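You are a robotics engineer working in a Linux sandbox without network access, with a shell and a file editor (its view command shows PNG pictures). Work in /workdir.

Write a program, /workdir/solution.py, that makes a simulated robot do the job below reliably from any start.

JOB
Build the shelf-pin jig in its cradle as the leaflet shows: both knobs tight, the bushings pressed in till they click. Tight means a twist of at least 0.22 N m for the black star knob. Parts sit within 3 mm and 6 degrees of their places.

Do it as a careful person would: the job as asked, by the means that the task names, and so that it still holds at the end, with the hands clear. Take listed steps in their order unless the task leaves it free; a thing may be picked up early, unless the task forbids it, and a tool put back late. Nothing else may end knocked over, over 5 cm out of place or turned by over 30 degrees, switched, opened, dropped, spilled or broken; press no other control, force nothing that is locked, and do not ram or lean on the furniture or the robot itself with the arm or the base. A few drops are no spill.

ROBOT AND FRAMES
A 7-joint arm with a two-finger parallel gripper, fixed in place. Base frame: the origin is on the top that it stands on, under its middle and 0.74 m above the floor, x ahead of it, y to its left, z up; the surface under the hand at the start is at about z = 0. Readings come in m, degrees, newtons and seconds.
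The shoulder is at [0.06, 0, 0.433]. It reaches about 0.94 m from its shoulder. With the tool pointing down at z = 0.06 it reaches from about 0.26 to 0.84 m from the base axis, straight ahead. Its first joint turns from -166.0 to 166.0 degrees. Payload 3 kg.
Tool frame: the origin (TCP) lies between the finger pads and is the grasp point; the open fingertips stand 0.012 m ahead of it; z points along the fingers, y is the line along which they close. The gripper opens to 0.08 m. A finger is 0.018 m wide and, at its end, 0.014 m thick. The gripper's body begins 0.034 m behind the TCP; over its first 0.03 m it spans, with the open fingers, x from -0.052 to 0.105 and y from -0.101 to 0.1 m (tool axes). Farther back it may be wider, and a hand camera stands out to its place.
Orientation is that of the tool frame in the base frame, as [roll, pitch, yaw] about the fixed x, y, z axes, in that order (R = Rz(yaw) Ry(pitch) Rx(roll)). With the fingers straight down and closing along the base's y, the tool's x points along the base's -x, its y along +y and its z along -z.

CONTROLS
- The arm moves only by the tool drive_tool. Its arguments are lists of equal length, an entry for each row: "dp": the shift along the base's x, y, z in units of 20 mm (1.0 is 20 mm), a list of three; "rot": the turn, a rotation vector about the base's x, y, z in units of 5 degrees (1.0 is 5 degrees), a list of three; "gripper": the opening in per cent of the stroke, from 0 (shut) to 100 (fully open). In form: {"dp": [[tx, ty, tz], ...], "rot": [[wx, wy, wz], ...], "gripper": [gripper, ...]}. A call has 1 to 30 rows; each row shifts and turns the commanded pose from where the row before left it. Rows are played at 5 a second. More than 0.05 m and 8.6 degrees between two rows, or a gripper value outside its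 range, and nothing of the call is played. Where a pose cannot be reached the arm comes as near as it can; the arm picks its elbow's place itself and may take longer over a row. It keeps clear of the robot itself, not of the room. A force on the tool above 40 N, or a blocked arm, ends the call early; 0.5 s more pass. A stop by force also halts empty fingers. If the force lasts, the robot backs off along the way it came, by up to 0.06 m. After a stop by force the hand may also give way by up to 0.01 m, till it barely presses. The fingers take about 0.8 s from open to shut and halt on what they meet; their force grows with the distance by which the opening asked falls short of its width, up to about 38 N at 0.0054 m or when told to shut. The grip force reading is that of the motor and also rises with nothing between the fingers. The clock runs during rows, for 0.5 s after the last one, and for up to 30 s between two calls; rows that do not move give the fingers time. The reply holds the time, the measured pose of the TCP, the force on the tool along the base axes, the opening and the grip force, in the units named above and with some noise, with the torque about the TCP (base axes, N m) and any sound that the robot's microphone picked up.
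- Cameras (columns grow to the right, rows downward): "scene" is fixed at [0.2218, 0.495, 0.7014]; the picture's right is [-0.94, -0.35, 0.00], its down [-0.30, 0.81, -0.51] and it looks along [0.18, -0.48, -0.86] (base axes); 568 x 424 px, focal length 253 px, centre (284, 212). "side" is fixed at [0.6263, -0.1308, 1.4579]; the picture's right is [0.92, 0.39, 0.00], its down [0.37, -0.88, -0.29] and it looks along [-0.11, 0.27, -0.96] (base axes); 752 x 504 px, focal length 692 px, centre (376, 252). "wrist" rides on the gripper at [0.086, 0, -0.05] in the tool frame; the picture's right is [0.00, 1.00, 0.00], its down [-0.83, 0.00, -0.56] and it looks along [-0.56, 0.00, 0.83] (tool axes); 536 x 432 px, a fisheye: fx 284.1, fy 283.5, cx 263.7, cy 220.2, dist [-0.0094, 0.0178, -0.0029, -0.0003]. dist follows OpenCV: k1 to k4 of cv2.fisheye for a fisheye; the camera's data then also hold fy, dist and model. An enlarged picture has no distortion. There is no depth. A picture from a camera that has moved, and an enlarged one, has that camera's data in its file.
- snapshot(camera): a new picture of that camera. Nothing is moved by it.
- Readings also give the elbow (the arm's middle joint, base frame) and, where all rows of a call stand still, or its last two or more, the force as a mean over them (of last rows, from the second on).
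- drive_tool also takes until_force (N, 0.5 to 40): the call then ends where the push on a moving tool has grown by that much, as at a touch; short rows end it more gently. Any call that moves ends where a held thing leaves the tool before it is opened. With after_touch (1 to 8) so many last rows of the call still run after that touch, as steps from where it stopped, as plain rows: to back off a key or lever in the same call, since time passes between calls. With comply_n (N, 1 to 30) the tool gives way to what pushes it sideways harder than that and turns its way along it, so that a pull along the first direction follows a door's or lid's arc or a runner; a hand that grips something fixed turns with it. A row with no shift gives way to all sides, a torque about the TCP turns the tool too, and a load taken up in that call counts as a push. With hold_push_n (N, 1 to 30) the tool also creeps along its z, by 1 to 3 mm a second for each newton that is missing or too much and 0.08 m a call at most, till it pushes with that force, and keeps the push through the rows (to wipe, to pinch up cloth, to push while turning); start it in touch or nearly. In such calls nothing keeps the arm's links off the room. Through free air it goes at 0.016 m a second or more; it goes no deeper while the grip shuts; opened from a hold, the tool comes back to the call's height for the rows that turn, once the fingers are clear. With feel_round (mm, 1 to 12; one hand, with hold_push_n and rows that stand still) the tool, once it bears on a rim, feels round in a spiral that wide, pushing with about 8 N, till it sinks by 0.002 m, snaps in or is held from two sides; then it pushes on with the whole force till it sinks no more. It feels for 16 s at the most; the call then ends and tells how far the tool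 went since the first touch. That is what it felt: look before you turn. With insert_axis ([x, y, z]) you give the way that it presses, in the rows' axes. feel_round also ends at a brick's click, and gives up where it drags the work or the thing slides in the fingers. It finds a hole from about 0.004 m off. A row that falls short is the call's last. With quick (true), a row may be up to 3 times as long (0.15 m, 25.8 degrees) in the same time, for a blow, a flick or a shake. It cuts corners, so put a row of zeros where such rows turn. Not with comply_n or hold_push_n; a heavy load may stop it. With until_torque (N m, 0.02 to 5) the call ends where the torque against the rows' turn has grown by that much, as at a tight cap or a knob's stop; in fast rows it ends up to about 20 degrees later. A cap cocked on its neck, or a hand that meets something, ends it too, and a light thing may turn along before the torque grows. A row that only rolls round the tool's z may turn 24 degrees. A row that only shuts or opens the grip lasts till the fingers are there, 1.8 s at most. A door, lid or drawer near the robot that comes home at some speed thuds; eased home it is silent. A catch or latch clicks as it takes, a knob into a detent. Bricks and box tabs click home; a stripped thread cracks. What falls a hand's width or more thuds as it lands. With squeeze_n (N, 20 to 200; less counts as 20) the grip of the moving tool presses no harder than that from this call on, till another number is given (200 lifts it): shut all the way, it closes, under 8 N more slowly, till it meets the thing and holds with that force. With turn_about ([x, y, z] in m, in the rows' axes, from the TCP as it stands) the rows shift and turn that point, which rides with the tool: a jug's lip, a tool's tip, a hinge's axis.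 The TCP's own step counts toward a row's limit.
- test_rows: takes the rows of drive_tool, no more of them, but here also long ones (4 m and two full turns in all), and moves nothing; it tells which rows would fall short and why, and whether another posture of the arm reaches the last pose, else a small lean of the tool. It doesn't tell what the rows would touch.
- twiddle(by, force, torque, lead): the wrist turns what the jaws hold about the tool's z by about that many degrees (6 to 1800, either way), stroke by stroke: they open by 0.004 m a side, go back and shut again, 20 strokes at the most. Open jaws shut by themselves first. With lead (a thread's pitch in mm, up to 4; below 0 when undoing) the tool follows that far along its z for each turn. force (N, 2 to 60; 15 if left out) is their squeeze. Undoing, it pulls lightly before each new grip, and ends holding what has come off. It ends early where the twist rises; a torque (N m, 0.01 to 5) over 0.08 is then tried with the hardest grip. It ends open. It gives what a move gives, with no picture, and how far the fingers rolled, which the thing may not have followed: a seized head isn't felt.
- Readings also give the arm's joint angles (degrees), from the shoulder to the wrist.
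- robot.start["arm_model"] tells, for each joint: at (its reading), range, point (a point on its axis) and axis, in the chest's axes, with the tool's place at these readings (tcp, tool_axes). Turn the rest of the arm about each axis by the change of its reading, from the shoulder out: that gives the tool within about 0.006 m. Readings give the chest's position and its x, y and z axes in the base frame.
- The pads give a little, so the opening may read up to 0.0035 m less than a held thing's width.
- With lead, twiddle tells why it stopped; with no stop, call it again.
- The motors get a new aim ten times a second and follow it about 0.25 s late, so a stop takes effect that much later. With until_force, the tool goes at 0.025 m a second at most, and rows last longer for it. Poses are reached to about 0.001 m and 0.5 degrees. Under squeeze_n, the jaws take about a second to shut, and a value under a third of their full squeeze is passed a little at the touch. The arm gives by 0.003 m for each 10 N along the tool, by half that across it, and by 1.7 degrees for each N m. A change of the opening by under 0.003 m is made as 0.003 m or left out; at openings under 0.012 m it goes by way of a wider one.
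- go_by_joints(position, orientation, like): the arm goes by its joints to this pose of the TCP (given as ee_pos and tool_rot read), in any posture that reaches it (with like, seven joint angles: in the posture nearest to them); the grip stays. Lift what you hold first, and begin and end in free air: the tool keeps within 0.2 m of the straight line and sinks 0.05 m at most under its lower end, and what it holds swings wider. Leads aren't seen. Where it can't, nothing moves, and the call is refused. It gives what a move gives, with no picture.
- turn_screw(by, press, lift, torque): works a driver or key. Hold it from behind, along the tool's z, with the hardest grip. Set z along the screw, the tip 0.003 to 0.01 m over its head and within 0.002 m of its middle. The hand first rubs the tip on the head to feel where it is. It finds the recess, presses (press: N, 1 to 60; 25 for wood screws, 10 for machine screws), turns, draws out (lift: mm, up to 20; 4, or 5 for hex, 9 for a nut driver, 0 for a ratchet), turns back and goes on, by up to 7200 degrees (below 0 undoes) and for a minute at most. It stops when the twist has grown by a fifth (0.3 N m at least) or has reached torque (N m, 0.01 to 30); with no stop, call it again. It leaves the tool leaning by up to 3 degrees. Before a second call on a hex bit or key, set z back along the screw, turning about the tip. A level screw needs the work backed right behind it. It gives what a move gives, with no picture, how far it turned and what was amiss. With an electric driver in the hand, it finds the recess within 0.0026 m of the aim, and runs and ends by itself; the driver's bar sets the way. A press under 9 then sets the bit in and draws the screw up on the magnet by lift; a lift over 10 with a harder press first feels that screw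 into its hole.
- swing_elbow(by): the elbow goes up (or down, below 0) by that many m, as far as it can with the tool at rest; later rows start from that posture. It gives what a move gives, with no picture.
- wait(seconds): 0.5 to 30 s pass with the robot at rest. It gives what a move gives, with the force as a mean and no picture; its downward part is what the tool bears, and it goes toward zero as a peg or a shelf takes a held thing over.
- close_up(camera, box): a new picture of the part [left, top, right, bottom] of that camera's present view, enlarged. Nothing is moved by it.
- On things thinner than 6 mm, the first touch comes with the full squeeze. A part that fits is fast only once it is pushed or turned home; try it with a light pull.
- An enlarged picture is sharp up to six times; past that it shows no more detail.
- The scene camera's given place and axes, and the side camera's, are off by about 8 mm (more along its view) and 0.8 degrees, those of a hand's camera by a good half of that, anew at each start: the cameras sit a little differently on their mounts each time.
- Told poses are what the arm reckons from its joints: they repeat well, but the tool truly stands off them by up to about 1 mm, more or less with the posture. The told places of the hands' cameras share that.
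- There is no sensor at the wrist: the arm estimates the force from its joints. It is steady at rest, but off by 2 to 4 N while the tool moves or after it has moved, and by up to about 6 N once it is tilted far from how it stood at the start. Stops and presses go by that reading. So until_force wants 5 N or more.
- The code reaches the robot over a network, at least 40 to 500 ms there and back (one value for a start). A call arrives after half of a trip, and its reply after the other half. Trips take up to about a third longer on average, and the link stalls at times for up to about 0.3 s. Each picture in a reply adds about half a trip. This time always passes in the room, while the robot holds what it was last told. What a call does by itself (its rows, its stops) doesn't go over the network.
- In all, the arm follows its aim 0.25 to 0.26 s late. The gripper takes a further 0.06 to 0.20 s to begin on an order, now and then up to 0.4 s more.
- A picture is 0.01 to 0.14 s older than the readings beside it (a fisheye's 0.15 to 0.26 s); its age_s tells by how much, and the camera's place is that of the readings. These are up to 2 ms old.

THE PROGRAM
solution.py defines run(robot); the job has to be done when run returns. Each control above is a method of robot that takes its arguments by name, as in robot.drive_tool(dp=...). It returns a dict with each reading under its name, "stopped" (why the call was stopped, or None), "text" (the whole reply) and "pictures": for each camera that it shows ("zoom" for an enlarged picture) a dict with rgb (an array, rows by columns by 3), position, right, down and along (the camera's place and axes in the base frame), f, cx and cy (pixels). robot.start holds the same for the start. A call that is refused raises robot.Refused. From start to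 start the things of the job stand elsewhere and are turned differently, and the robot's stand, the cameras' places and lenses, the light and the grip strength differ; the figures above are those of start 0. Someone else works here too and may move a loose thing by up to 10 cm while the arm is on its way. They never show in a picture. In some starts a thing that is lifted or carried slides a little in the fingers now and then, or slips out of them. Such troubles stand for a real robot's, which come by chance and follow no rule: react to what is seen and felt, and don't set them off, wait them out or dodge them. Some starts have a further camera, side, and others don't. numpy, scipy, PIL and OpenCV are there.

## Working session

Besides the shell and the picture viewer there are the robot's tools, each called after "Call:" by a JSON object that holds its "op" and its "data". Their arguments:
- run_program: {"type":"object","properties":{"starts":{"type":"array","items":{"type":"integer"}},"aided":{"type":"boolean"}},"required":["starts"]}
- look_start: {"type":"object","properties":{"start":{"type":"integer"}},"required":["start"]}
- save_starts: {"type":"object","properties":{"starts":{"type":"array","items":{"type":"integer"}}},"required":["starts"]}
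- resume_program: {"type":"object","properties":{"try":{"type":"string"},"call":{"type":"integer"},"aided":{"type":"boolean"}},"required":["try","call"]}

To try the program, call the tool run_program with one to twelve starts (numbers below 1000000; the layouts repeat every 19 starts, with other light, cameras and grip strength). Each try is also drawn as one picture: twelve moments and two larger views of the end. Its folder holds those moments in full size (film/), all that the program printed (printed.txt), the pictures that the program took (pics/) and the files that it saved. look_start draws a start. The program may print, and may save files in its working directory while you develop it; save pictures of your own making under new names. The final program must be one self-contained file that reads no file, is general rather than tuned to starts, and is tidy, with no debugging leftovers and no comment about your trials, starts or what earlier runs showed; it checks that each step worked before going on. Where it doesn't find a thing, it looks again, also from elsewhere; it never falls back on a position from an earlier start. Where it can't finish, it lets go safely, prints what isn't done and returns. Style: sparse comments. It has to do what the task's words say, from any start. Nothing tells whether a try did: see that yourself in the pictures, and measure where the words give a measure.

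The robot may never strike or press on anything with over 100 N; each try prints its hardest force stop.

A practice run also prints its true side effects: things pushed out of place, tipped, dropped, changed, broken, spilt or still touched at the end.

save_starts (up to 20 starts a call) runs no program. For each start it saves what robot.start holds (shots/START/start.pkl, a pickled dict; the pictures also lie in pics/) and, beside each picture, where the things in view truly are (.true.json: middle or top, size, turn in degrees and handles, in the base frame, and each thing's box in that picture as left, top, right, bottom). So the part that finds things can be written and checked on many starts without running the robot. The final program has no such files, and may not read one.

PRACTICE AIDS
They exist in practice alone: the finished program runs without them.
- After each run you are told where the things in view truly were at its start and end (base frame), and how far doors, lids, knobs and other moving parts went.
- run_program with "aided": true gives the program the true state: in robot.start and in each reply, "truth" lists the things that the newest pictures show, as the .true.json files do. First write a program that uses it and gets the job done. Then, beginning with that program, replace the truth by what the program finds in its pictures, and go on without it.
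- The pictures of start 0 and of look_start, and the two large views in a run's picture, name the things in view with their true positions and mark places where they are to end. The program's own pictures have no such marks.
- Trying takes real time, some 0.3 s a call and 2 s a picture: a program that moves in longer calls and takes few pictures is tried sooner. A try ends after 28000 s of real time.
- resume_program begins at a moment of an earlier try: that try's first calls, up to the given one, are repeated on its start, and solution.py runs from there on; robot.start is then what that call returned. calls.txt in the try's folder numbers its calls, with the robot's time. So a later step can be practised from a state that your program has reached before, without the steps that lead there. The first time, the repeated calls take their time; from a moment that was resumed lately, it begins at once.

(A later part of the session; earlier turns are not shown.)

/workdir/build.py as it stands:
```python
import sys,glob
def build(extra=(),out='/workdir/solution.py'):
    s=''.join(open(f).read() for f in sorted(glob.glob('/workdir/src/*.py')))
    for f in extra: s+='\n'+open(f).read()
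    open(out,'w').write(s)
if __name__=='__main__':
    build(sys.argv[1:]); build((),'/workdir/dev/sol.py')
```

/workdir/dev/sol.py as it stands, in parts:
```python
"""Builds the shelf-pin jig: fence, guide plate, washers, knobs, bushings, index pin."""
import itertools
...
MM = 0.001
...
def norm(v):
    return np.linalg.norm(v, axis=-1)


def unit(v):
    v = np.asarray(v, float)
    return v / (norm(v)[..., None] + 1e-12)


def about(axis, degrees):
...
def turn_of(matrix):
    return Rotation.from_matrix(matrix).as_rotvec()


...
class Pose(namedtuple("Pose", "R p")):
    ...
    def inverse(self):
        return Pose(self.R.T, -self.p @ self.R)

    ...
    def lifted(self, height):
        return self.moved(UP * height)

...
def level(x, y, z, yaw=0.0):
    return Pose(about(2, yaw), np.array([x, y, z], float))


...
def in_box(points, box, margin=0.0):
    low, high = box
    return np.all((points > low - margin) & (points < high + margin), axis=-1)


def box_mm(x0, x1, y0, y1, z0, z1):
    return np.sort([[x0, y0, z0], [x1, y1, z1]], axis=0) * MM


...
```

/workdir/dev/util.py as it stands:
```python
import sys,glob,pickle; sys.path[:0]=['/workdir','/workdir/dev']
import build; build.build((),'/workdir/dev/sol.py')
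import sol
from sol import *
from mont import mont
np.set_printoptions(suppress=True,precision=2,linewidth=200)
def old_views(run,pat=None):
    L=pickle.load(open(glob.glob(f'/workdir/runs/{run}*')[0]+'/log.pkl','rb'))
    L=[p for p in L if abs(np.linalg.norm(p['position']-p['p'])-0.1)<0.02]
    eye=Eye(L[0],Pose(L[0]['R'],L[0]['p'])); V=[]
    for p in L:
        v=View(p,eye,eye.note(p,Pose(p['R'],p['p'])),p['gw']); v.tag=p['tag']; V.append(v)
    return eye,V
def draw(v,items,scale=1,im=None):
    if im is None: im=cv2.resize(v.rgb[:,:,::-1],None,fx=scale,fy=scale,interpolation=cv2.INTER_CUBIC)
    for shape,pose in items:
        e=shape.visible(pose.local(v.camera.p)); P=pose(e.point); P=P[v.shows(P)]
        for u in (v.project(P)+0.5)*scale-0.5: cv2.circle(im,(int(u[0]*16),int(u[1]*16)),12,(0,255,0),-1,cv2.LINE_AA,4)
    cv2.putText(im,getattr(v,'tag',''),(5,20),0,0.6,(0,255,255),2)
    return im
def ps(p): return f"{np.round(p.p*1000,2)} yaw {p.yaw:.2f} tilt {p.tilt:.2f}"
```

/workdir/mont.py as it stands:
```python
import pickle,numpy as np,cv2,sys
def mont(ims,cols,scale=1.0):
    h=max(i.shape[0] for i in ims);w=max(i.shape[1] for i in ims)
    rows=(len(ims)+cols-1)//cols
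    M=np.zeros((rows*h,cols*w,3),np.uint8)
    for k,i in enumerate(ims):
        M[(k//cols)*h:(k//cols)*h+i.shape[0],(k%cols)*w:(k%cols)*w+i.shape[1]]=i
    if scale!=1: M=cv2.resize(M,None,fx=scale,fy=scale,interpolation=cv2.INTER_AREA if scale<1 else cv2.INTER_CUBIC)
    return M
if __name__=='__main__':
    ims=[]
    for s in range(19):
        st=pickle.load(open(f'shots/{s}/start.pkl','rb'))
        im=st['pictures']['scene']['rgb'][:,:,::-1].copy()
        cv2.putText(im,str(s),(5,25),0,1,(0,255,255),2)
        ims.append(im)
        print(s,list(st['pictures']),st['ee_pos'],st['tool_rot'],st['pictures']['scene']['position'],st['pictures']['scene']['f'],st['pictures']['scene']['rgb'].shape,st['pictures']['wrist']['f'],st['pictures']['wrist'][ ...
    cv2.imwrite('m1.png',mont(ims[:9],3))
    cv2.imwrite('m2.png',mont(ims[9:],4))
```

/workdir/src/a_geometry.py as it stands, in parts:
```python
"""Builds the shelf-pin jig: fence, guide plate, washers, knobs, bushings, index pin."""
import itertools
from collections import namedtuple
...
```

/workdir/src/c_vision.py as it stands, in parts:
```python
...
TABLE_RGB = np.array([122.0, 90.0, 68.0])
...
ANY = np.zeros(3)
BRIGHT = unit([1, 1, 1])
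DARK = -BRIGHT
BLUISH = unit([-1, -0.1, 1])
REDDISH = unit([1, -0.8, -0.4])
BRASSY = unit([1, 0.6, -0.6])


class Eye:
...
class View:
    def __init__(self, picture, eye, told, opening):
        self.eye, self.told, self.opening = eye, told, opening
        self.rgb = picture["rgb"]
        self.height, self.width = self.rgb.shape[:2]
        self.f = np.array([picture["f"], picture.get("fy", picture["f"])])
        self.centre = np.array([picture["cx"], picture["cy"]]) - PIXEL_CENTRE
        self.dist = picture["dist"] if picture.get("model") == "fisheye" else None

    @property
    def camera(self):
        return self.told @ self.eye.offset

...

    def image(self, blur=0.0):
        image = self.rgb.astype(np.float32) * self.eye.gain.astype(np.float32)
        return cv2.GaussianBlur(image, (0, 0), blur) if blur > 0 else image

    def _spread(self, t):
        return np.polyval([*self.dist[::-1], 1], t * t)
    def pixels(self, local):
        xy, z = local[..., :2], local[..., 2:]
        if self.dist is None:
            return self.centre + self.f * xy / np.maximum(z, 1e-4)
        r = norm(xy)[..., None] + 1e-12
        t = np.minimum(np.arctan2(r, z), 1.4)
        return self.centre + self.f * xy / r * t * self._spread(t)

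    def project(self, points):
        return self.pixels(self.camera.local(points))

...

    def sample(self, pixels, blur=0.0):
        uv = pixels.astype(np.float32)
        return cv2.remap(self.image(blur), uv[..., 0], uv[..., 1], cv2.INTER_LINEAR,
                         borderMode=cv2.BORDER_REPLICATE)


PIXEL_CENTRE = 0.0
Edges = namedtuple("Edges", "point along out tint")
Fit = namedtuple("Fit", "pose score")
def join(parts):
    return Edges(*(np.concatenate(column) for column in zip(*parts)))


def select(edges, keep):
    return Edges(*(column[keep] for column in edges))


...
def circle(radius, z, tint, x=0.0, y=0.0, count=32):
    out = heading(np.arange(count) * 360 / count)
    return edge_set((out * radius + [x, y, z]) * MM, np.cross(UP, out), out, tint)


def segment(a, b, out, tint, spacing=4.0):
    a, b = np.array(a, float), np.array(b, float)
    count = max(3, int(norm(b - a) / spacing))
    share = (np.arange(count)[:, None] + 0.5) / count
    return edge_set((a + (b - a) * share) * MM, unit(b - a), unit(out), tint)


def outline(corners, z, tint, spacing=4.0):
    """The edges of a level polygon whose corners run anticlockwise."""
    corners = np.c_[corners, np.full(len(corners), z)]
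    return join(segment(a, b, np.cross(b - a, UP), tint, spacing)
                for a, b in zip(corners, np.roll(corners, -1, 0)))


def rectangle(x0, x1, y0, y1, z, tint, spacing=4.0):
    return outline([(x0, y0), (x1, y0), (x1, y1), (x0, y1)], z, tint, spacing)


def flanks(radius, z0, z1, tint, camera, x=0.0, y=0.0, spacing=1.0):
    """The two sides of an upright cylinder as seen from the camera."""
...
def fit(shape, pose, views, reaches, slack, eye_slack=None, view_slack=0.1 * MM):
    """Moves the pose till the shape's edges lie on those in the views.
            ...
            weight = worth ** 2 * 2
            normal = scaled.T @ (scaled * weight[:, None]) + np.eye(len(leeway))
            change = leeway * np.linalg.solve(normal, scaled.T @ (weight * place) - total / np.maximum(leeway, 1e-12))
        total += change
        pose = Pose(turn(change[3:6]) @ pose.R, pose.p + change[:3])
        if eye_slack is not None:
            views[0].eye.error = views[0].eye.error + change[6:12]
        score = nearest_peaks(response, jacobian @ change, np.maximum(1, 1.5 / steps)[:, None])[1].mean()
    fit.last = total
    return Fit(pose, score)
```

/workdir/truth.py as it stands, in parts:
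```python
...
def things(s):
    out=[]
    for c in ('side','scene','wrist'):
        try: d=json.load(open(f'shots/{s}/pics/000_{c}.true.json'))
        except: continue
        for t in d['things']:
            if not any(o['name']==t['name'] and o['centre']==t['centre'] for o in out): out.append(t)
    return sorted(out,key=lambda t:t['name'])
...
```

View /workdir/m1.png

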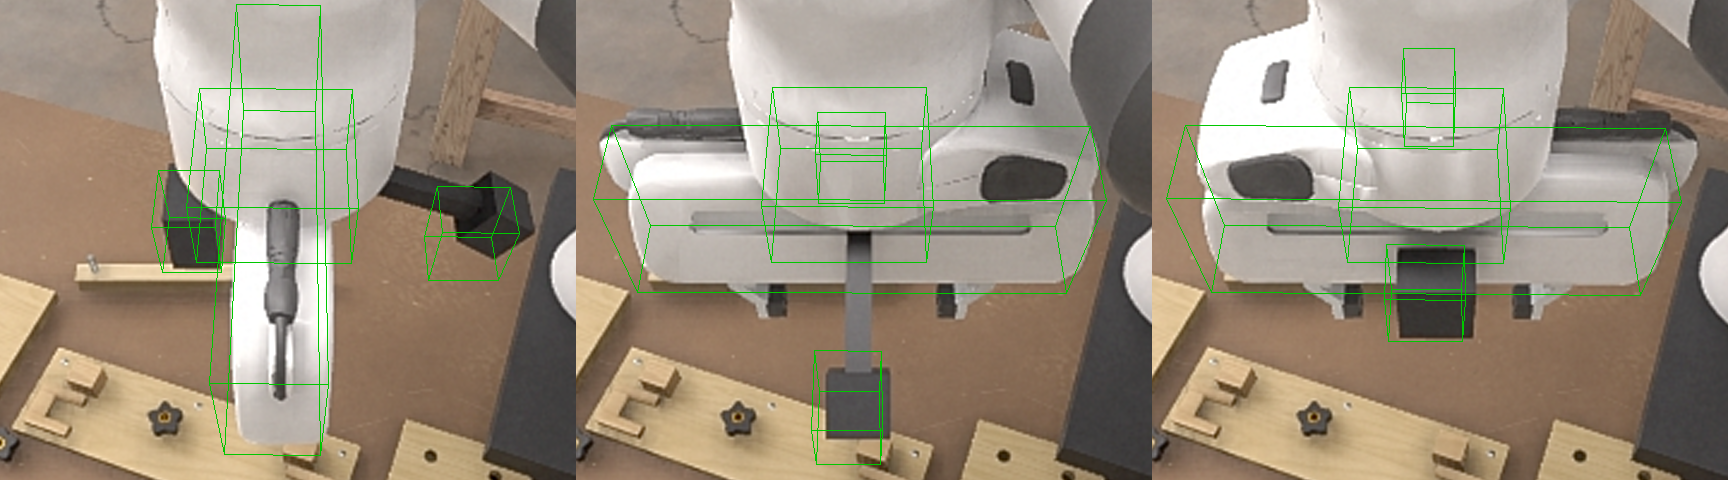

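```bash
cd /workdir && cat > src/b_arm_model.py <<'E'
# ---------------------------------------------------------------- the arm's build

SHOULDER = np.array([0.06, 0.0, 0.433])
UPPER_ARM, FOREARM, CRANK, WRIST_CRANK, HAND_LENGTH = 0.316, 0.384, 0.0825, 0.088, 0.207
JOINT_LOW = np.array([-164.0, -99, -164, 6, -164, -33, -209])
JOINT_HIGH = np.array([164.0, 99, 164, 174, 164, 179, 119])
STROKE = 80 * MM
STAND = box_mm(-197, 152, -127, 222, 70, 101)


def forward(joints):
    """The tool's pose, and balls (x, y, z, radius) round the elbow, forearm and wrist."""
    upper = about(2, joints[0]) @ about(1, joints[1]) @ about(2, joints[2])
    elbow = Pose(upper @ about(1, joints[3]), SHOULDER + upper @ [CRANK, 0, UPPER_ARM])
    wrist = Pose(elbow.R @ about(2, joints[4]), elbow([-CRANK, 0, FOREARM]))
    head = wrist.R @ about(1, joints[5])
    tool = Pose(head @ about(2, joints[6]), wrist.p + head @ [-WRIST_CRANK, 0, HAND_LENGTH])
    centres = np.r_[elbow([[0, 0.05, 0], [0, -0.05, 0], [-CRANK, 0, 0.08]]),
                    wrist([[0, 0, -0.22], [0, 0.04, -0.15], [0, 0.07, -0.08], [0, 0.07, 0], [0, 0.01, 0]])]
    return tool, np.c_[centres, np.full(len(centres), 0.07)]


def postures(tool, step=3.0):
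    """Every set of joint angles that reaches the pose, over a sweep of the last joint."""
    q7 = np.arange(JOINT_LOW[6] + 1, JOINT_HIGH[6], step)
    head = tool.R @ about(2, -q7)
    span = SHOULDER - (tool.p - tool.axis * HAND_LENGTH + head[:, :, 0] * WRIST_CRANK)
    a, b = np.hypot(UPPER_ARM, CRANK), np.hypot(FOREARM, CRANK)
    cos4 = (norm(span) ** 2 - a * a - b * b) / (2 * a * b)
    q4 = np.degrees(np.arccos(np.clip(cos4, -1, 1)) + np.arctan(CRANK / UPPER_ARM) + np.arctan(CRANK / FOREARM))
    from_forearm = about(1, -q4) @ [-CRANK, 0, -UPPER_ARM] - [-CRANK, 0, FOREARM]
    from_head = np.einsum("nij,ni->nj", head, span)
    sin5 = -from_head[:, 1] / from_forearm[:, 0]
    ok = (abs(cos4) < 1) & (abs(sin5) < 1)
    q4, q7, head, u, v, sin5 = (x[ok] for x in (q4, q7, head, from_forearm, from_head, sin5))
    found = []
    for q5 in np.degrees([np.arcsin(sin5), np.pi - np.arcsin(sin5)]):
        q6 = np.degrees(np.arctan2(u[:, 0] * np.cos(np.radians(q5)), u[:, 2]) - np.arctan2(v[:, 0], v[:, 2]))
        m = head @ about(1, -q6) @ about(2, -q5) @ about(1, -q4)
        for s in (1, -1):
            first = np.degrees([np.arctan2(s * m[:, 1, 2], s * m[:, 0, 2]), s * np.arccos(np.clip(m[:, 2, 2], -1, 1)),
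                                np.arctan2(s * m[:, 2, 1], -s * m[:, 2, 0])])
            found.append(np.stack([*first, q4, q5, q6, q7], 1))
    middle = (JOINT_LOW + JOINT_HIGH) / 2
    joints = (np.concatenate(found) - middle + 180) % 360 - 180 + middle
    return joints[joint_room(joints).min(1) > 3]


def joint_room(joints):
    return np.minimum(joints - JOINT_LOW, JOINT_HIGH - joints)


def strain(joints):
    """How awkward postures are: near a limit, stretched out, or twisted."""
    limits = (np.maximum(0, 20 - joint_room(joints)) ** 2).sum(-1) / 60
    stretched = np.maximum(0, 50 - joints[..., 3]) ** 2 / 100
    return limits + stretched + (joints[..., 2] / 60) ** 2 + (joints[..., 4] / 90) ** 2


def skin(box, spacing, radius=0.0):
    """Balls that cover a box's faces."""
    axes = [np.linspace(a, b, int(np.ceil((b - a) / (spacing * MM))) + 1) for a, b in box.T]
    points = np.array(list(itertools.product(*axes)))
    points = points[~in_box(points, box, -1e-6)]
    return np.c_[points, np.full(len(points), radius * MM)]


def placed(balls, pose):
    return np.c_[pose(balls[:, :3]), balls[:, 3]]


FINGER = np.r_[skin(box_mm(-9, 9, 0, 14, -8, 12), 5), skin(box_mm(-10, 10, 4, 21, -14, -14), 7),
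               skin(box_mm(-11, 11, 0, 27, -30, -21), 11)]
PALM = np.r_[
    skin(box_mm(-19, 19, -101, 101, -100, -35), 13, 4),
    skin(box_mm(-52, -25, -16, 16, -78, -44), 11, 2),
    placed(skin(box_mm(-12, 12, -13, 13, -24, 0), 12, 3), Pose(about(1, -34), np.array([0.086, 0, -0.05]))),
    np.array([[0, 0, -130, 52], [0, 0, -180, 58], [0, 0, -230, 60], [0, -60, -130, 36], [0, 80, -105, 22]]) * MM]


def hand(*openings):
    fingers = [(FINGER + [0, opening / 2, 0, 0]) * [1, side, 1, 1] for opening in openings for side in (1, -1)]
    return np.concatenate([*fingers, PALM])


E
cat > /tmp/h.py <<'E'
import sys; sys.path.insert(0,'/workdir/dev')
from util import *
import time
print(len(PALM),len(FINGER))
t=time.time(); T,b=forward([-2.0, -13.5, -0.1, 154.2, 0.0, 39.3, -2.1]); print(T.p,time.time()-t)
t=time.time(); q=postures(T); print(len(q),q[strain(q).argmin()],time.time()-t)
ims=[]
for s in (1,3,5):
    eye,V=old_views(f'008_start{s}'); ims+=[v.rgb[:,:,::-1] for v in V]
cv2.imwrite('m1.png',mont(ims,4,0.85))
E
python3 /tmp/h.py && echo OK; cat dev/m2.py
```

```text
395 122
[ 0.46 -0.01  0.31] 0.00013136863708496094
68 [  1.89 -13.53  -4.17 154.2   -1.5   39.31  -1.  ] 0.0005145072937011719
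OK
from ba import *
import glob
from mont import mont
ims=[]
for run in sorted(glob.glob('runs/008_*')):
    L=pickle.load(open(run+'/log.pkl','rb'))
    c=L[0]['p']; res=0.002
    X,Y=np.meshgrid(np.arange(-0.2,1.05,res),np.arange(0.9,-0.45,-res)); G=np.stack([X,Y,X*0+0.012],-1)
    best=np.full(X.shape,-9.); M=np.zeros(X.shape+(3,),np.uint8)
    for p in L:
        uv=proj(p,G).astype(np.float32); im=cv2.remap(p['rgb'],uv[...,0],uv[...,1],cv2.INTER_LINEAR)
        ok=(uv[...,0]>3)&(uv[...,0]<532)&(uv[...,1]>3)&(uv[...,1]<380)&(np.hypot(uv[...,0]-264,uv[...,1]-220)<300)&~((uv[...,1]>275)&(abs(uv[...,0]-264)>60))
        w=np.where(ok,-abs(uv[...,0]-264)/300,-9); M[w>best]=im[w>best]; best=np.maximum(w,best)
        t=p['rgb'][10:120,150:380].reshape(-1,3); print(np.median(t,0),end=' ')
    print()
    ims.append(M[:,:,::-1])
cv2.imwrite('m1.png',mont(ims,3))
```

View /workdir/m1.png

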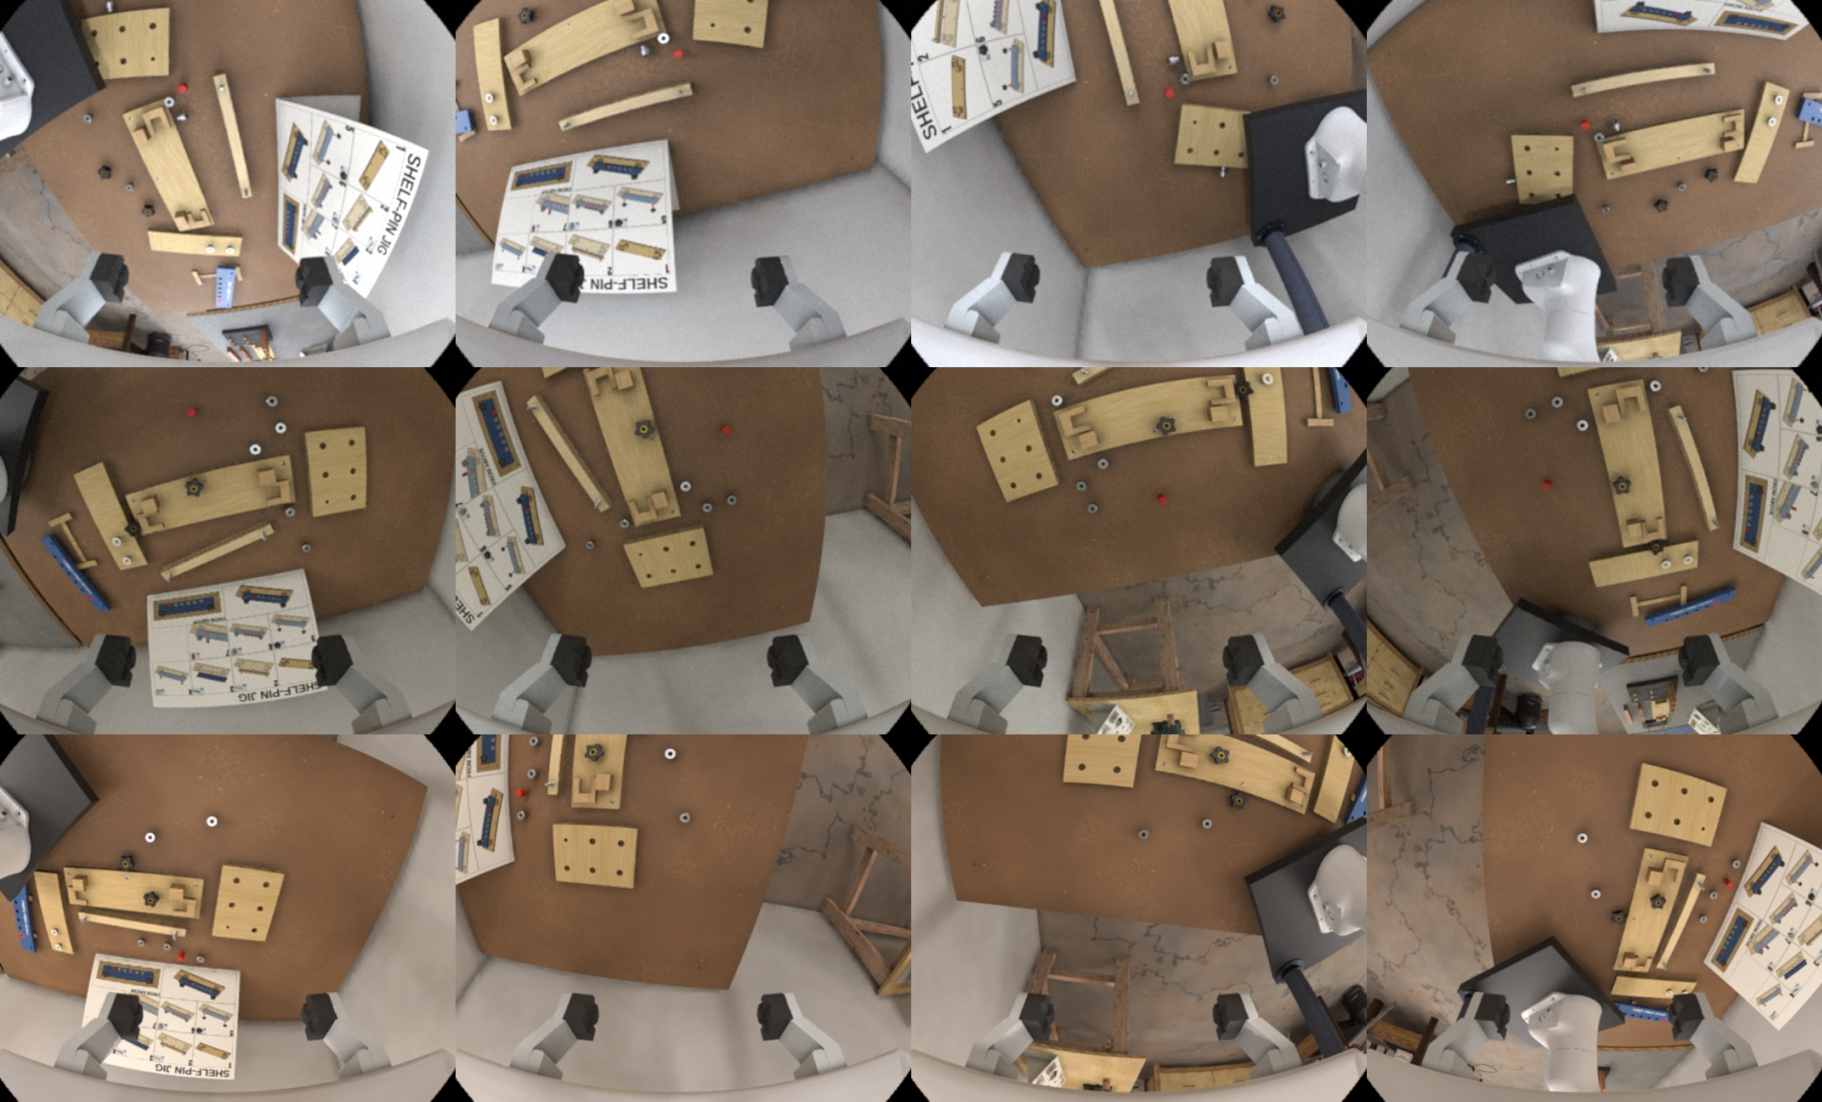

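```bash
cd /workdir && python3 - <<'E'
import re
s=open('src/c_vision.py').read()
s=s.replace("PIXEL_CENTRE = 0.0\n","").replace("- PIXEL_CENTRE","- 0.5").replace("    fit.last = total\n","")
s=s.replace('''        self.dist = picture["dist"] if picture.get("model") == "fisheye" else None
''','''        self.dist = picture["dist"] if picture.get("model") == "fisheye" else None
''')
s=s.replace('''    def image(self, blur=0.0):
        image = self.rgb.astype(np.float32) * self.eye.gain.astype(np.float32)
        return cv2.GaussianBlur(image, (0, 0), blur) if blur > 0 else image

''','''    @functools.lru_cache(maxsize=40)
    def blurred(self, blur):
        return cv2.GaussianBlur(self.rgb.astype(np.float32), (0, 0), blur)

''')
s=s.replace('''    def sample(self, pixels, blur=0.0):
        uv = pixels.astype(np.float32)
        return cv2.remap(self.image(blur), uv[..., 0], uv[..., 1], cv2.INTER_LINEAR,
                         borderMode=cv2.BORDER_REPLICATE)
''','''    def sample(self, pixels, blur=0.6):
        image = self.blurred(0.6 * 1.5 ** round(np.log(blur / 0.6) / np.log(1.5)))
        return self.eye.gain * cv2.remap(image, pixels.astype(np.float32), None, cv2.INTER_LINEAR,
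                                         borderMode=cv2.BORDER_REPLICATE)


def ramp(value, low, high):
    return np.clip((value - low) / (high - low), 0, 1)


def colours(rgb):
    """How much each pixel looks like each material, from 0 to 1."""
    r, g, b = np.moveaxis(np.log((rgb + 8) / (TABLE_RGB + 8)), -1, 0)
    light, warmth, yellow = (r + g) / 2, r - b, 2 * g - r - b
    wood, blue, red = ramp(yellow, 0.08, 0.2), ramp(warmth, -0.8, -1.0), ramp(r - g, 0.2, 0.4)
    grey = ramp(warmth, -0.15, -0.35) * (1 - blue) * (1 - red)
    black = ramp(light, -0.6, -0.9) * (1 - blue) * (1 - red)
    return {"wood": wood * (1 - blue) * ramp(warmth, -0.35, -0.25), "blue": blue, "red": red, "grey": grey,
            "black": black, "white": grey * ramp(light, 0.1, 0.35),
            "table": 1 - np.maximum.reduce([wood, blue, red, black, ramp(warmth, -0.1, -0.22)])}
''')
open('src/c_vision.py','w').write(s)
s=open('src/a_geometry.py').read()
s=s.replace("import itertools","import functools\nimport itertools")
open('src/a_geometry.py','w').write(s)
E
cat > /tmp/h.py <<'E'
import sys; sys.path.insert(0,'/workdir/dev')
from util import *
ims=[]
for s in (1,3,5):
    eye,V=old_views(f'008_start{s}')
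    px=np.concatenate([v.rgb[5:200:4,80:450:4].reshape(-1,3) for v in V]).astype(float)
    l=np.log(px+8); 
    sel=px[(l[:,0]-l[:,2]>0.25)]
    eye.gain=TABLE_RGB/np.median(sel,0); print(eye.gain)
    for v in (V[0],V[3]):
        uv=np.stack(np.meshgrid(np.arange(536),np.arange(432)),-1)
        c=colours(v.sample(uv,0.9))
        im=sum(c[k][...,None]*np.array(col) for k,col in dict(wood=(0,200,255),blue=(255,0,0),red=(0,0,255),grey=(0,160,0),black=(160,0,160),white=(255,95,255),table=(50,50,50)).items())
        ims.append(np.clip(im,0,255).astype(np.uint8))
cv2.imwrite('m1.png',mont(ims,3,1))
E
python3 /tmp/h.py && echo OK
```

```text
[1.01 0.93 0.88]
[1.27 1.22 1.26]
[0.99 0.99 1.03]
OK
```

View /workdir/m1.png

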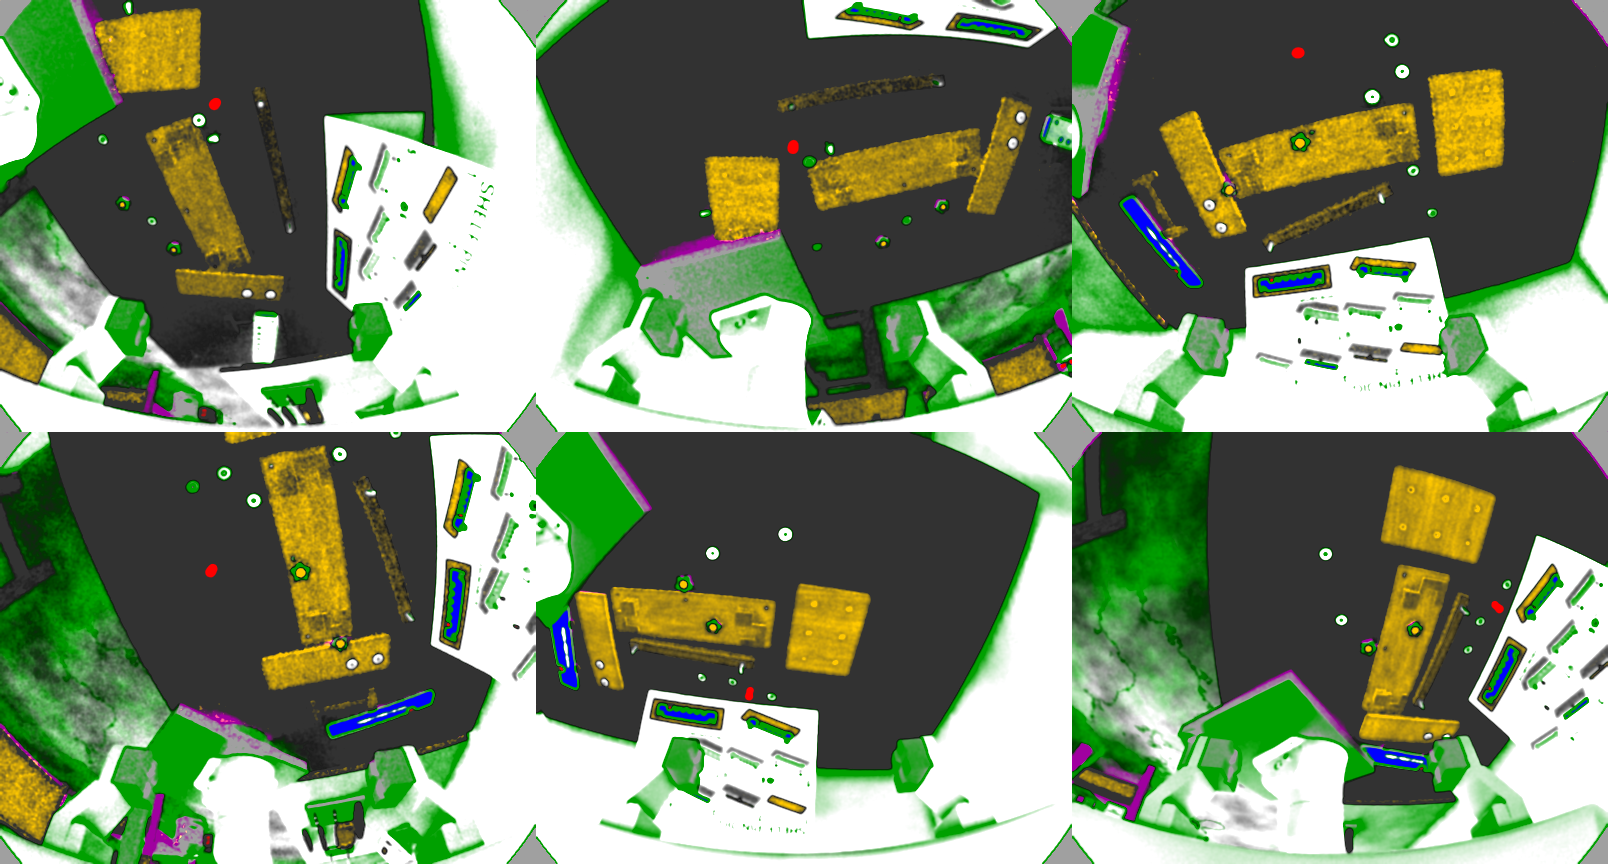

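```bash
cd /workdir && python3 - <<'E'
s=open('src/c_vision.py').read()
s=s.replace("wood, blue, red = ramp(yellow, 0.08, 0.2), ramp(warmth, -0.8, -1.0), ramp(r - g, 0.2, 0.4)","wood = ramp(yellow + 0.15 * np.maximum(light, 0), 0.07, 0.16)\n    blue, red = ramp(warmth, -0.68, -0.85), ramp(r - g, 0.2, 0.4)")
s=s.replace("BRASSY = unit([1, 0.6, -0.6])\n","BRASSY = unit([1, 0.6, -0.6])\nSOOTY = unit([-1, -0.5, 0.2])\n")
open('src/c_vision.py','w').write(s)
E
cat > src/d_shapes.py <<'E'
# ---------------------------------------------------------------- the things' shapes (mm)

class Shape:
    """Edges to look for, and the solid as boxes and upright cylinders (x, y, radius, z0, z1)."""
    name = ""
    boxes = ()
    cylinders = ()
    fixed_edges = None
    loose = True

    def __init__(self):
        self.rounds = np.reshape(self.cylinders, (-1, 5)) * MM
        hulls = [*self.boxes, *([[x - r, y - r, z0], [x + r, y + r, z1]] for x, y, r, z0, z1 in self.rounds)]
        self.bounds = np.array([np.min(hulls, (0, 1)), np.max(hulls, (0, 1))])
        rims = [circle(r, z, ANY, x, y, 16).point for x, y, r, *ends in self.cylinders for z in ends]
        self.points = np.concatenate([skin(box, 12)[:, :3] for box in self.boxes] + rims)
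        self.balls = np.c_[self.points, np.zeros(len(self.points))]

    def edges(self, camera):
        return self.fixed_edges

    def distance(self, points):
        beyond = [np.maximum(low - points, points - high) for low, high in self.boxes]
        x, y, z = np.moveaxis(points, -1, 0)
        beyond += [np.stack([np.hypot(x - cx, y - cy) - r, np.maximum(z0 - z, z - z1)], -1)
                   for cx, cy, r, z0, z1 in self.rounds]
        return np.min([norm(np.maximum(b, 0)) + np.minimum(b.max(-1), 0) for b in beyond], 0)

    def contains(self, points, margin=0.0):
        inside = np.zeros(points.shape[:-1], bool)
        for box in self.boxes:
            inside |= in_box(points, box, margin)
        x, y, z = np.moveaxis(points, -1, 0)
        for cx, cy, radius, z0, z1 in self.rounds:
            inside |= (np.hypot(x - cx, y - cy) < radius + margin) & (z > z0 - margin) & (z < z1 + margin)
        return inside

    def hides(self, points, camera):
        steps = SIGHT_STEPS.reshape((-1,) + (1,) * points.ndim)
        return self.contains(points + steps * unit(camera - points), -0.3 * MM).any(0)

    def visible(self, camera):
        edges = self.edges(camera)
        return select(edges, ~self.hides(edges.point, camera))


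SIGHT_STEPS = np.geomspace(0.8, 45, 14) * MM


class Cradle(Shape):
    name, loose = "cradle", False
    boxes = [box_mm(-170, 170, -50, 50, 0, 12)] + [
        box_mm(s * x0, s * x1, *rest) for s in (-1, 1) for x0, x1, *rest in
        [(102.2, 132.2, -34.7, -8.7, 12, 38), (110, 158.3, -4.2, 7.3, 12, 23.3),
         (110, 158.3, 30.4, 41.9, 12, 23.3), (140.5, 158.3, -4.2, 41.9, 12, 23.3)]]
    screws = np.array([[x, -36, 12] for x in (-155, 0, 155)]) * MM
    fixed_edges = join(
        [rectangle(-170, 170, -50, 50, 12, BRIGHT)]
        + [circle(3.7, 12.2, BLUISH, x, y, 20) for x, y, _ in screws / MM]
        + [rectangle(x - 15, x + 15, -34.7, -8.7, 37.8, BRIGHT) for x in (-117.2, 117.2)])


class Board(Shape):
    loose = False

    def __init__(self, name, x, y, z):
        self.name, self.boxes = name, [box_mm(-x / 2, x / 2, -y / 2, y / 2, 0, z)]
        self.fixed_edges = rectangle(-x / 2, x / 2, -y / 2, y / 2, z, BRIGHT, 6)
        super().__init__()


class Rest(Shape):
    name, loose = "plate rest", False
    boxes = [box_mm(-78, 78, -7, 7, 0, 12), box_mm(-78, -62, -40, 40, 0, 12), box_mm(62, 78, -40, 40, 0, 12)]
    half = np.array([(62, -7), (62, -40), (78, -40), (78, 40), (62, 40), (62, 7)])
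    fixed_edges = outline(np.r_[half, -half], 12, BRIGHT)


class Leaflet(Shape):
    """An easel; its origin is the middle of its front foot."""
    name, loose = "leaflet", False
    boxes = [box_mm(-210, 210, 0, 193, 0, 265)]
    slope = np.array([0, 134, 265])
    face = unit(np.cross([1, 0, 0], slope))
    fixed_edges = join([segment([-210, 0, 0], [210, 0, 0], -slope, BRIGHT, 8),
                        segment([-210, 0, 0], slope + [-210, 0, 0], [-1, 0, 0], BRIGHT, 8),
                        segment([210, 0, 0], slope + [210, 0, 0], [1, 0, 0], BRIGHT, 8)])

    def distance(self, points):
        return np.maximum(super().distance(points), points @ self.face) - 4 * MM

    def contains(self, points, margin=0.0):
        return super().contains(points, margin) & (points @ self.face < margin)

    def hides(self, points, camera):
        return np.zeros(points.shape[:-1], bool)

    def covers(self, points, camera):
        """Whether the sight lines to the points pass through the easel."""
        share = (camera @ self.face) / ((camera - points) @ self.face + 1e-12)
        crossing = camera + (points - camera) * share[..., None]
        return (share > 0) & (share < 1) & in_box(crossing, self.bounds, 8 * MM) | in_box(points, self.bounds, 6 * MM)


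class Fence(Shape):
    name = "fence"
    studs = (-118, 118)
    boxes = [box_mm(-140, 140, -11, 11, -13, 13)]
    cylinders = [(x, 0, 4, 13, 39) for x in studs]
    fixed_edges = join([rectangle(-139.5, 139.5, -10.5, 10.5, 13, BRIGHT)]
                       + [circle(3, 40, ANY, x, 0, 12) for x in studs])

    def edges(self, camera):
        return join([self.fixed_edges] + [flanks(4, 14, 38, BLUISH, camera, x, spacing=2) for x in self.studs])


class Plate(Shape):
    name = "guide plate"
    stud_holes = [(-118, 18), (118, 18)]
    bushing_holes = [(x, -16) for x in (-80, -48, -16, 16, 48)]
    pin_hole = (80, -16)
    boxes = [box_mm(-140, 140, -29, 29, -6, 6)]
    fixed_edges = join([rectangle(-140, 140, -29, 29, 6, BLUISH, 6), circle(11, 6, REDDISH, *pin_hole, 24)]
                       + [circle(6.5, 6, DARK, *hole, 16) for hole in bushing_holes]
                       + [circle(5, 6, DARK, *hole, 12) for hole in stud_holes])


class Turned(Shape):
    """A round part: rims as (radius, z, tint) and sides as (radius, z0, z1, tint)."""
    rims = sides = ()

    def __init__(self):
        self.cylinders = [(0, 0, radius, z0, z1) for radius, z0, z1, _ in self.sides]
        self.fixed_edges = join(circle(*rim) for rim in self.rims)
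        super().__init__()

    def edges(self, camera):
        return join([self.fixed_edges] + [flanks(*side, camera, spacing=1.5) for side in self.sides])


class Washer(Turned):
    name = "washer"
    rims = [(10.9, 2.8, BRIGHT), (10.9, -2.8, BLUISH), (5, 3, DARK)]
    sides = [(11, -2.8, 2.8, BLUISH)]


class Bushing(Turned):
    name = "bushing"
    rims = [(9, 11, ANY), (10, 10, BLUISH), (3.2, 10, DARK), (10, -1, ANY), (6, -10.5, ANY)]
    sides = [(10, -1, 10, ANY), (6, -11, -1, ANY)]


class Pin(Turned):
    name = "index pin"
    rims = [(7.8, 17, REDDISH), (7.8, -5.5, REDDISH)]
    sides = [(8, 13, 17.5, REDDISH), (6.7, -1, 13, REDDISH), (8, -6, -1, REDDISH), (3.1, -18, -6, ANY)]


class Knob(Turned):
    name = "knob"
    rims = [(5.8, 11.9, BRASSY), (4.6, 11.9, -BRASSY), (8.5, -11, SOOTY)]
    sides = [(17.8, -1, 11, SOOTY), (8.5, -11, -1, SOOTY)]


CRADLE, REST, LEAFLET, FENCE, PLATE = Cradle(), Rest(), Leaflet(), Fence(), Plate()
BUSHING_HOLDER, KNOB_HOLDER = Board("bushing holder", 180, 130, 18), Board("knob holder", 260, 80, 18)
WASHER, BUSHING, PIN, KNOB = Washer(), Bushing(), Pin(), Knob()


E
cat > src/e_scene.py <<'E'
# ---------------------------------------------------------------- what stands where

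class Stand(Shape):
    """The robot's own stand, camera pole and lowest links."""
    name, loose = "stand", False
    boxes = [STAND]
    cylinders = [(0, 0, 105, 0, 70), (-160, 180, 40, 100, 900), (-10, 0, 100, 100, 230), (60, 0, 80, 100, 330),
                 (60, 0, 125, 330, 500)]


class Thing:
    def __init__(self, shape, pose):
        self.shape, self.pose = shape, pose
        self.fitted = False


class Scene:
    def __init__(self):
        self.things = [Thing(Stand(), level(0, 0, 0))]

    def add(self, shape, pose):
        self.things.append(Thing(shape, pose))
        return self.things[-1]

    def forget(self, thing):
        self.things = [other for other in self.things if other is not thing]

    def all(self, shape):
        return [thing for thing in self.things if thing.shape is shape]

    def clearance(self, balls, ignore=(), most=40 * MM):
        """The least gap between the balls and the things."""
        gap = most
        for thing in self.things:
            if thing not in ignore:
                local = thing.pose.local(balls[:, :3])
                near = in_box(local, thing.shape.bounds, balls[:, 3:] + max(gap, 0))
                if near.any():
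                    gap = min(gap, np.min(thing.shape.distance(local[near]) - balls[near, 3]))
        return gap

    def room(self, balls, ignore=(), most=40 * MM):
        """The least gap to the things or the table."""
        return min(self.clearance(balls, ignore, most), np.min(balls[:, 2] - balls[:, 3]))

    def shows(self, view, points):
        shown = view.shows(points, 3 * MM)
        for leaflet in self.all(LEAFLET):
            shown &= ~LEAFLET.covers(leaflet.pose.local(points), leaflet.pose.local(view.camera.p))
        return shown


class Chart:
    """The table from above, put together from views."""
    CELL = 4 * MM

    def __init__(self, scene, views, z):
        self.x, self.y = np.arange(-0.4, 1.15, self.CELL), np.arange(-1.1, 1.1, self.CELL)
        self.points = np.stack(np.broadcast_arrays(self.x, self.y[:, None], z), -1)
        sums, self.weight = {}, np.full(self.points.shape[:2], 1e-3)
        for view in views:
            weight = scene.shows(view, self.points) * (0.6 / norm(self.points - view.camera.p)) ** 6
            self.weight += weight
            for name, layer in colours(view.sample(view.project(self.points), 0.9)).items():
                sums[name] = sums.get(name, 0.4e-3) + weight * layer
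        self.layers = {name: np.float32(total / self.weight) for name, total in sums.items()}

    def match(self, terms, turn_range=180):
        """The level pose at which each term's boxes best cover its material."""
        reach = max(norm(abs(box[:, :2]).max(0)) for _, boxes in terms for box in boxes)
        steps = np.arange(-int(reach / self.CELL), int(reach / self.CELL) + 1) * self.CELL
        grid = np.stack(np.broadcast_arrays(steps, steps[:, None], 0.0), -1)
        best = Fit(None, -1.0)
        for yaw in np.arange(0, turn_range, 3):
            local = (grid @ about(2, yaw))[..., :2]
            score = 1.0
            for material, boxes in terms:
                kernel = np.float32(np.any([in_box(local, box[:, :2]) for box in boxes], 0))
                score = score * cv2.filter2D(self.layers[material], -1, kernel / kernel.sum())
            row, column = np.unravel_index(score.argmax(), score.shape)
            if score.max() ** (1 / len(terms)) > best.score:
                best = Fit(level(self.x[column], self.y[row], 0, yaw), score.max() ** (1 / len(terms)))
        return best

    def find(self, shape, material):
        (x0, y0, _), (x1, y1, _) = shape.bounds / MM + [[-4], [4]]
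        ends = [box_mm(x, x + 12 * np.sign(x), y0, y1, 0, 0) for x in (x0, x1)]
        sides = [box_mm(x0, x1, y, y + 12 * np.sign(y), 0, 0) for y in (y0, y1)]
        found = self.match([(material, shape.boxes)] * 2 + [("table", ends), ("table", sides)])
        return Fit(found.pose.lifted(-shape.bounds[0, 2]), found.score)

    def find_leaflet(self):
        return self.match([("white", [box_mm(-205, 205, 4, 30, 0, 0)]), ("table", [box_mm(-205, 205, -25, -5, 0, 0)])]
                          + [("table", [box_mm(s * 222, s * 250, -5, 15, 0, 0)]) for s in (-1, 1)], 360)

    def erase(self, thing):
        covered = in_box(thing.pose.local(self.points)[..., :2], thing.shape.bounds[:, :2], 4 * MM)
        self.layers["wood"][covered], self.layers["table"][covered] = 0.15, 0.8


def either_way(shape, pose, views, reaches, slack):
    """The better fit of the pose and the pose turned end for end."""
    fits = [fit(shape, pose @ level(0, 0, 0, yaw), views, reaches, slack, view_slack=2 * MM) for yaw in (0, 180)]
    return max(fits, key=lambda found: found.score)


def table_gain(views):
    pixels = np.concatenate([view.rgb[5:view.height // 2:4, 80:-80:4].reshape(-1, 3) for view in views]) + 1.0
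    warm = pixels[:, 0] > 1.3 * pixels[:, 2]
    return TABLE_RGB / np.median(pixels[warm] if warm.mean() > 0.1 else pixels, 0)


E
cat > /tmp/h.py <<'E'
import sys,time; sys.path.insert(0,'/workdir/dev')
from util import *
ims=[]
for s in range(1,7):
    eye,V=old_views(f'008_start{s}'); eye.gain=table_gain(V); sc=Scene(); t=time.time()
    f=Chart(sc,V,0).find_leaflet(); g=fit(LEAFLET,f.pose,V,[25,10,5],[30,30,0,0,0,5],view_slack=3*MM); print(s,'leaflet',round(f.score,2),ps(g.pose),round(g.score,2))
    h=fit(LEAFLET,g.pose,V,[20,10,5],[30,30,0,5,5,5],view_slack=3*MM); print('   free',np.degrees(turn_of(g.pose.R.T@h.pose.R)),round(h.score,2))
    sc.add(LEAFLET,g.pose); ch=Chart(sc,V,0.015)
    for sh,mat in((CRADLE,'wood'),(BUSHING_HOLDER,'wood'),(KNOB_HOLDER,'wood'),(FENCE,'wood'),(PLATE,'blue'),(REST,'wood')):
        f=ch.find(sh,mat); g=either_way(sh,f.pose,V,[12,5,3],[20,20,0,0,0,5]); ch.erase(sc.add(sh,g.pose))
        print('  ',sh.name,round(f.score,2),ps(g.pose),round(g.score,2),ps(sc.things[2].pose.inverse()@g.pose))
    print('   leaflet',ps(sc.things[2].pose.inverse()@sc.things[1].pose),time.time()-t)
    ims.append(draw(V[0 if s%2 else 3],[(t.shape,t.pose) for t in sc.things[1:]],1.15))
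cv2.imwrite('m1.png',mont(ims,3,1))
E
python3 /tmp/h.py && echo OK
```

```text
1 leaflet 0.88 [494.14 454.4    0.  ] yaw -11.25 tilt 0.00 0.77
   free [-3.41  0.06 -0.01] 0.86
   cradle 0.89 [383.7  231.69   0.  ] yaw -3.20 tilt 0.00 0.74 [0. 0. 0.] yaw -0.00 tilt 0.00
   bushing holder 0.83 [ 84.58 258.08   0.  ] yaw -111.84 tilt 0.00 0.87 [-300.13    9.67    0.  ] yaw -108.64 tilt 0.00
   knob holder 0.88 [604.55 190.15   0.  ] yaw -113.20 tilt 0.00 0.86 [222.82 -29.16   0.  ] yaw -110.00 tilt 0.00
   fence 0.88 [348.31 390.84  13.  ] yaw 174.17 tilt 0.00 0.73 [-44.22 156.93  13.  ] yaw 177.37 tilt 0.00
   guide plate 0.53 [421.61 488.92   6.  ] yaw 167.07 tilt 0.00 0.19 [ 23.5  258.95   6.  ] yaw 170.27 tilt 0.00
   plate rest 0.59 [ 204.7  -894.44    0.  ] yaw 162.36 tilt 0.00 0.34 [ -115.93 -1134.36     0.  ] yaw 165.56 tilt 0.00
   leaflet [ 97.84 228.52   0.  ] yaw -8.06 tilt 0.00 16.928653955459595
2 leaflet 0.94 [346.67 530.49   0.  ] yaw 4.98 tilt 0.00 0.83
   free [-3.1   0.28  0.19] 0.89
   cradle 0.82 [400.34 306.69   0.  ] yaw 5.98 tilt 0.00 0.78 [0. 0. 0.] yaw -0.00 tilt 0.00
   bushing holder 0.87 [136.24 278.85   0.  ] yaw -83.97 tilt 0.00 0.86 [-265.56   -0.18    0.  ] yaw -89.96 tilt 0.00
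   knob holder 0.91 [617.56 311.64   0.  ] yaw 87.53 tilt 0.00 0.9 [216.56 -17.72   0.  ] yaw 81.55 tilt 0.00
   fence 0.88 [389.1  399.78  13.  ] yaw 4.50 tilt 0.00 0.75 [-1.47 93.75 13.  ] yaw -1.48 tilt 0.00
   guide plate 0.66 [781.41 387.24   6.  ] yaw 116.66 tilt 0.00 0.62 [387.39  40.4    6.  ] yaw 110.68 tilt 0.00
   plate rest 0.68 [ 462.13 -825.35    0.  ] yaw -176.46 tilt 0.00 0.43 [  -56.5  -1132.32     0.  ] yaw 177.56 tilt 0.00
   leaflet [-30.06 228.17   0.  ] yaw -1.01 tilt 0.00 16.55460810661316
3 leaflet 0.97 [680.04   3.23   0.  ] yaw -131.01 tilt 0.00 0.79
   free [-3.24 -0.62 -0.47] 0.89
   cradle 0.9 [519.35 180.54   0.  ] yaw -130.17 tilt 0.00 0.77 [0. 0. 0.] yaw 0.00 tilt 0.00
   bushing holder 0.95 [693.05 386.63   0.  ] yaw -40.20 tilt 0.00 0.88 [-269.53   -0.19    0.  ] yaw 89.97 tilt 0.00
   knob holder 0.89 [368.98  10.63   0.  ] yaw -40.28 tilt 0.00 0.86 [226.83  -5.32   0.  ] yaw 89.89 tilt 0.00
   fence 0.92 [601.6  79.3  13. ] yaw 64.23 tilt 0.00 0.73 [ 24.31 128.16  13.  ] yaw -165.61 tilt 0.00
   guide plate 0.72 [ 332.69 -218.95    6.  ] yaw -31.08 tilt 0.00 0.6 [425.68 115.04   6.  ] yaw 99.09 tilt 0.00
   plate rest 0.87 [ 299.26 -110.6     0.  ] yaw 140.09 tilt 0.00 0.8 [364.44  19.61   0.  ] yaw -89.75 tilt 0.00
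   leaflet [ 31.85 237.17   0.  ] yaw -0.85 tilt 0.00 16.63651180267334
4 leaflet 0.88 [422.31 402.53   0.  ] yaw -4.40 tilt 0.00 0.77
   free [-3.32 -0.14 -0.04] 0.89
   cradle 0.89 [428.19 182.74   0.  ] yaw -0.83 tilt 0.00 0.77 [0. 0. 0.] yaw 0.00 tilt 0.00
   bushing holder 0.83 [158.94 187.28   0.  ] yaw -90.75 tilt 0.00 0.89 [-269.29    0.61    0.  ] yaw -89.91 tilt 0.00
   knob holder 0.86 [694.39 197.68   0.  ] yaw 90.14 tilt 0.00 0.89 [265.95  18.81   0.  ] yaw 90.98 tilt 0.00
   fence 0.86 [439.3  286.02  13.  ] yaw -13.14 tilt 0.00 0.77 [  9.6  103.43  13.  ] yaw -12.31 tilt 0.00
   guide plate 0.53 [353.74 432.22   6.  ] yaw 174.53 tilt 0.00 0.16 [-78.07 248.36   6.  ] yaw 175.36 tilt 0.00
   plate rest 0.6 [ -41.63 -939.58    0.  ] yaw -164.20 tilt 0.00 0.47 [ -453.42 -1129.05     0.  ] yaw -163.36 tilt 0.00
   leaflet [ -9.08 219.68   0.  ] yaw -3.56 tilt 0.00 17.531005859375
5 leaflet 0.91 [552.06  27.41   0.  ] yaw -128.83 tilt 0.00 0.79
   free [-3.62 -0.62 -0.6 ] 0.85
   cradle 0.85 [328.56 109.65   0.  ] yaw -129.53 tilt 0.00 0.54 [0. 0. 0.] yaw -0.00 tilt 0.00
   bushing holder 0.9 [501.58 312.09   0.  ] yaw -39.59 tilt 0.00 0.89 [-266.26    4.62    0.  ] yaw 89.93 tilt 0.00
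   knob holder 0.76 [ 257.57 -136.16    0.  ] yaw -42.09 tilt 0.00 0.85 [234.78 101.69   0.  ] yaw 87.44 tilt 0.00
   fence 0.77 [388.69  61.44  13.  ] yaw -131.91 tilt 0.00 0.59 [-1.09 77.06 13.  ] yaw -2.38 tilt 0.00
   guide plate 0.65 [ 196.76 -265.31    6.  ] yaw -53.82 tilt 0.00 0.44 [373.1  136.98   6.  ] yaw 75.70 tilt 0.00
   plate rest 0.7 [-370.14 1049.66    0.  ] yaw 52.58 tilt 0.00 0.3 [ -280.37 -1137.18     0.  ] yaw -177.89 tilt 0.00
   leaflet [-78.81 224.74   0.  ] yaw 0.70 tilt 0.00 16.980170249938965
6 leaflet 0.92 [510.06 463.27   0.  ] yaw -89.98 tilt 0.00 0.81
   free [-2.92  0.42  0.47] 0.85
   cradle 0.79 [282.65 231.94   0.  ] yaw 2.10 tilt 0.00 0.34 [0. 0. 0.] yaw 0.00 tilt 0.00
   bushing holder 0.8 [293.66 729.84   0.  ] yaw -5.47 tilt 0.00 0.86 [ 29.28 497.16   0.  ] yaw -7.57 tilt 0.00
   knob holder 0.69 [274.73 400.22   0.  ] yaw -110.33 tilt 0.00 0.22 [ -1.73 168.46   0.  ] yaw -112.44 tilt 0.00
   fence 0.76 [251.26 495.52  13.  ] yaw 71.82 tilt 0.00 0.2 [-21.69 264.56  13.  ] yaw 69.72 tilt 0.00
   guide plate 0.72 [339.97  15.59   6.  ] yaw -125.82 tilt 0.00 0.6 [  49.35 -218.3     6.  ] yaw -127.92 tilt 0.00
   plate rest 0.77 [258.78  98.08   0.  ] yaw -5.66 tilt 0.00 0.72 [ -28.76 -132.89    0.  ] yaw -7.76 tilt 0.00
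   leaflet [235.75 222.83   0.  ] yaw -92.08 tilt 0.00 17.080071687698364
OK
```

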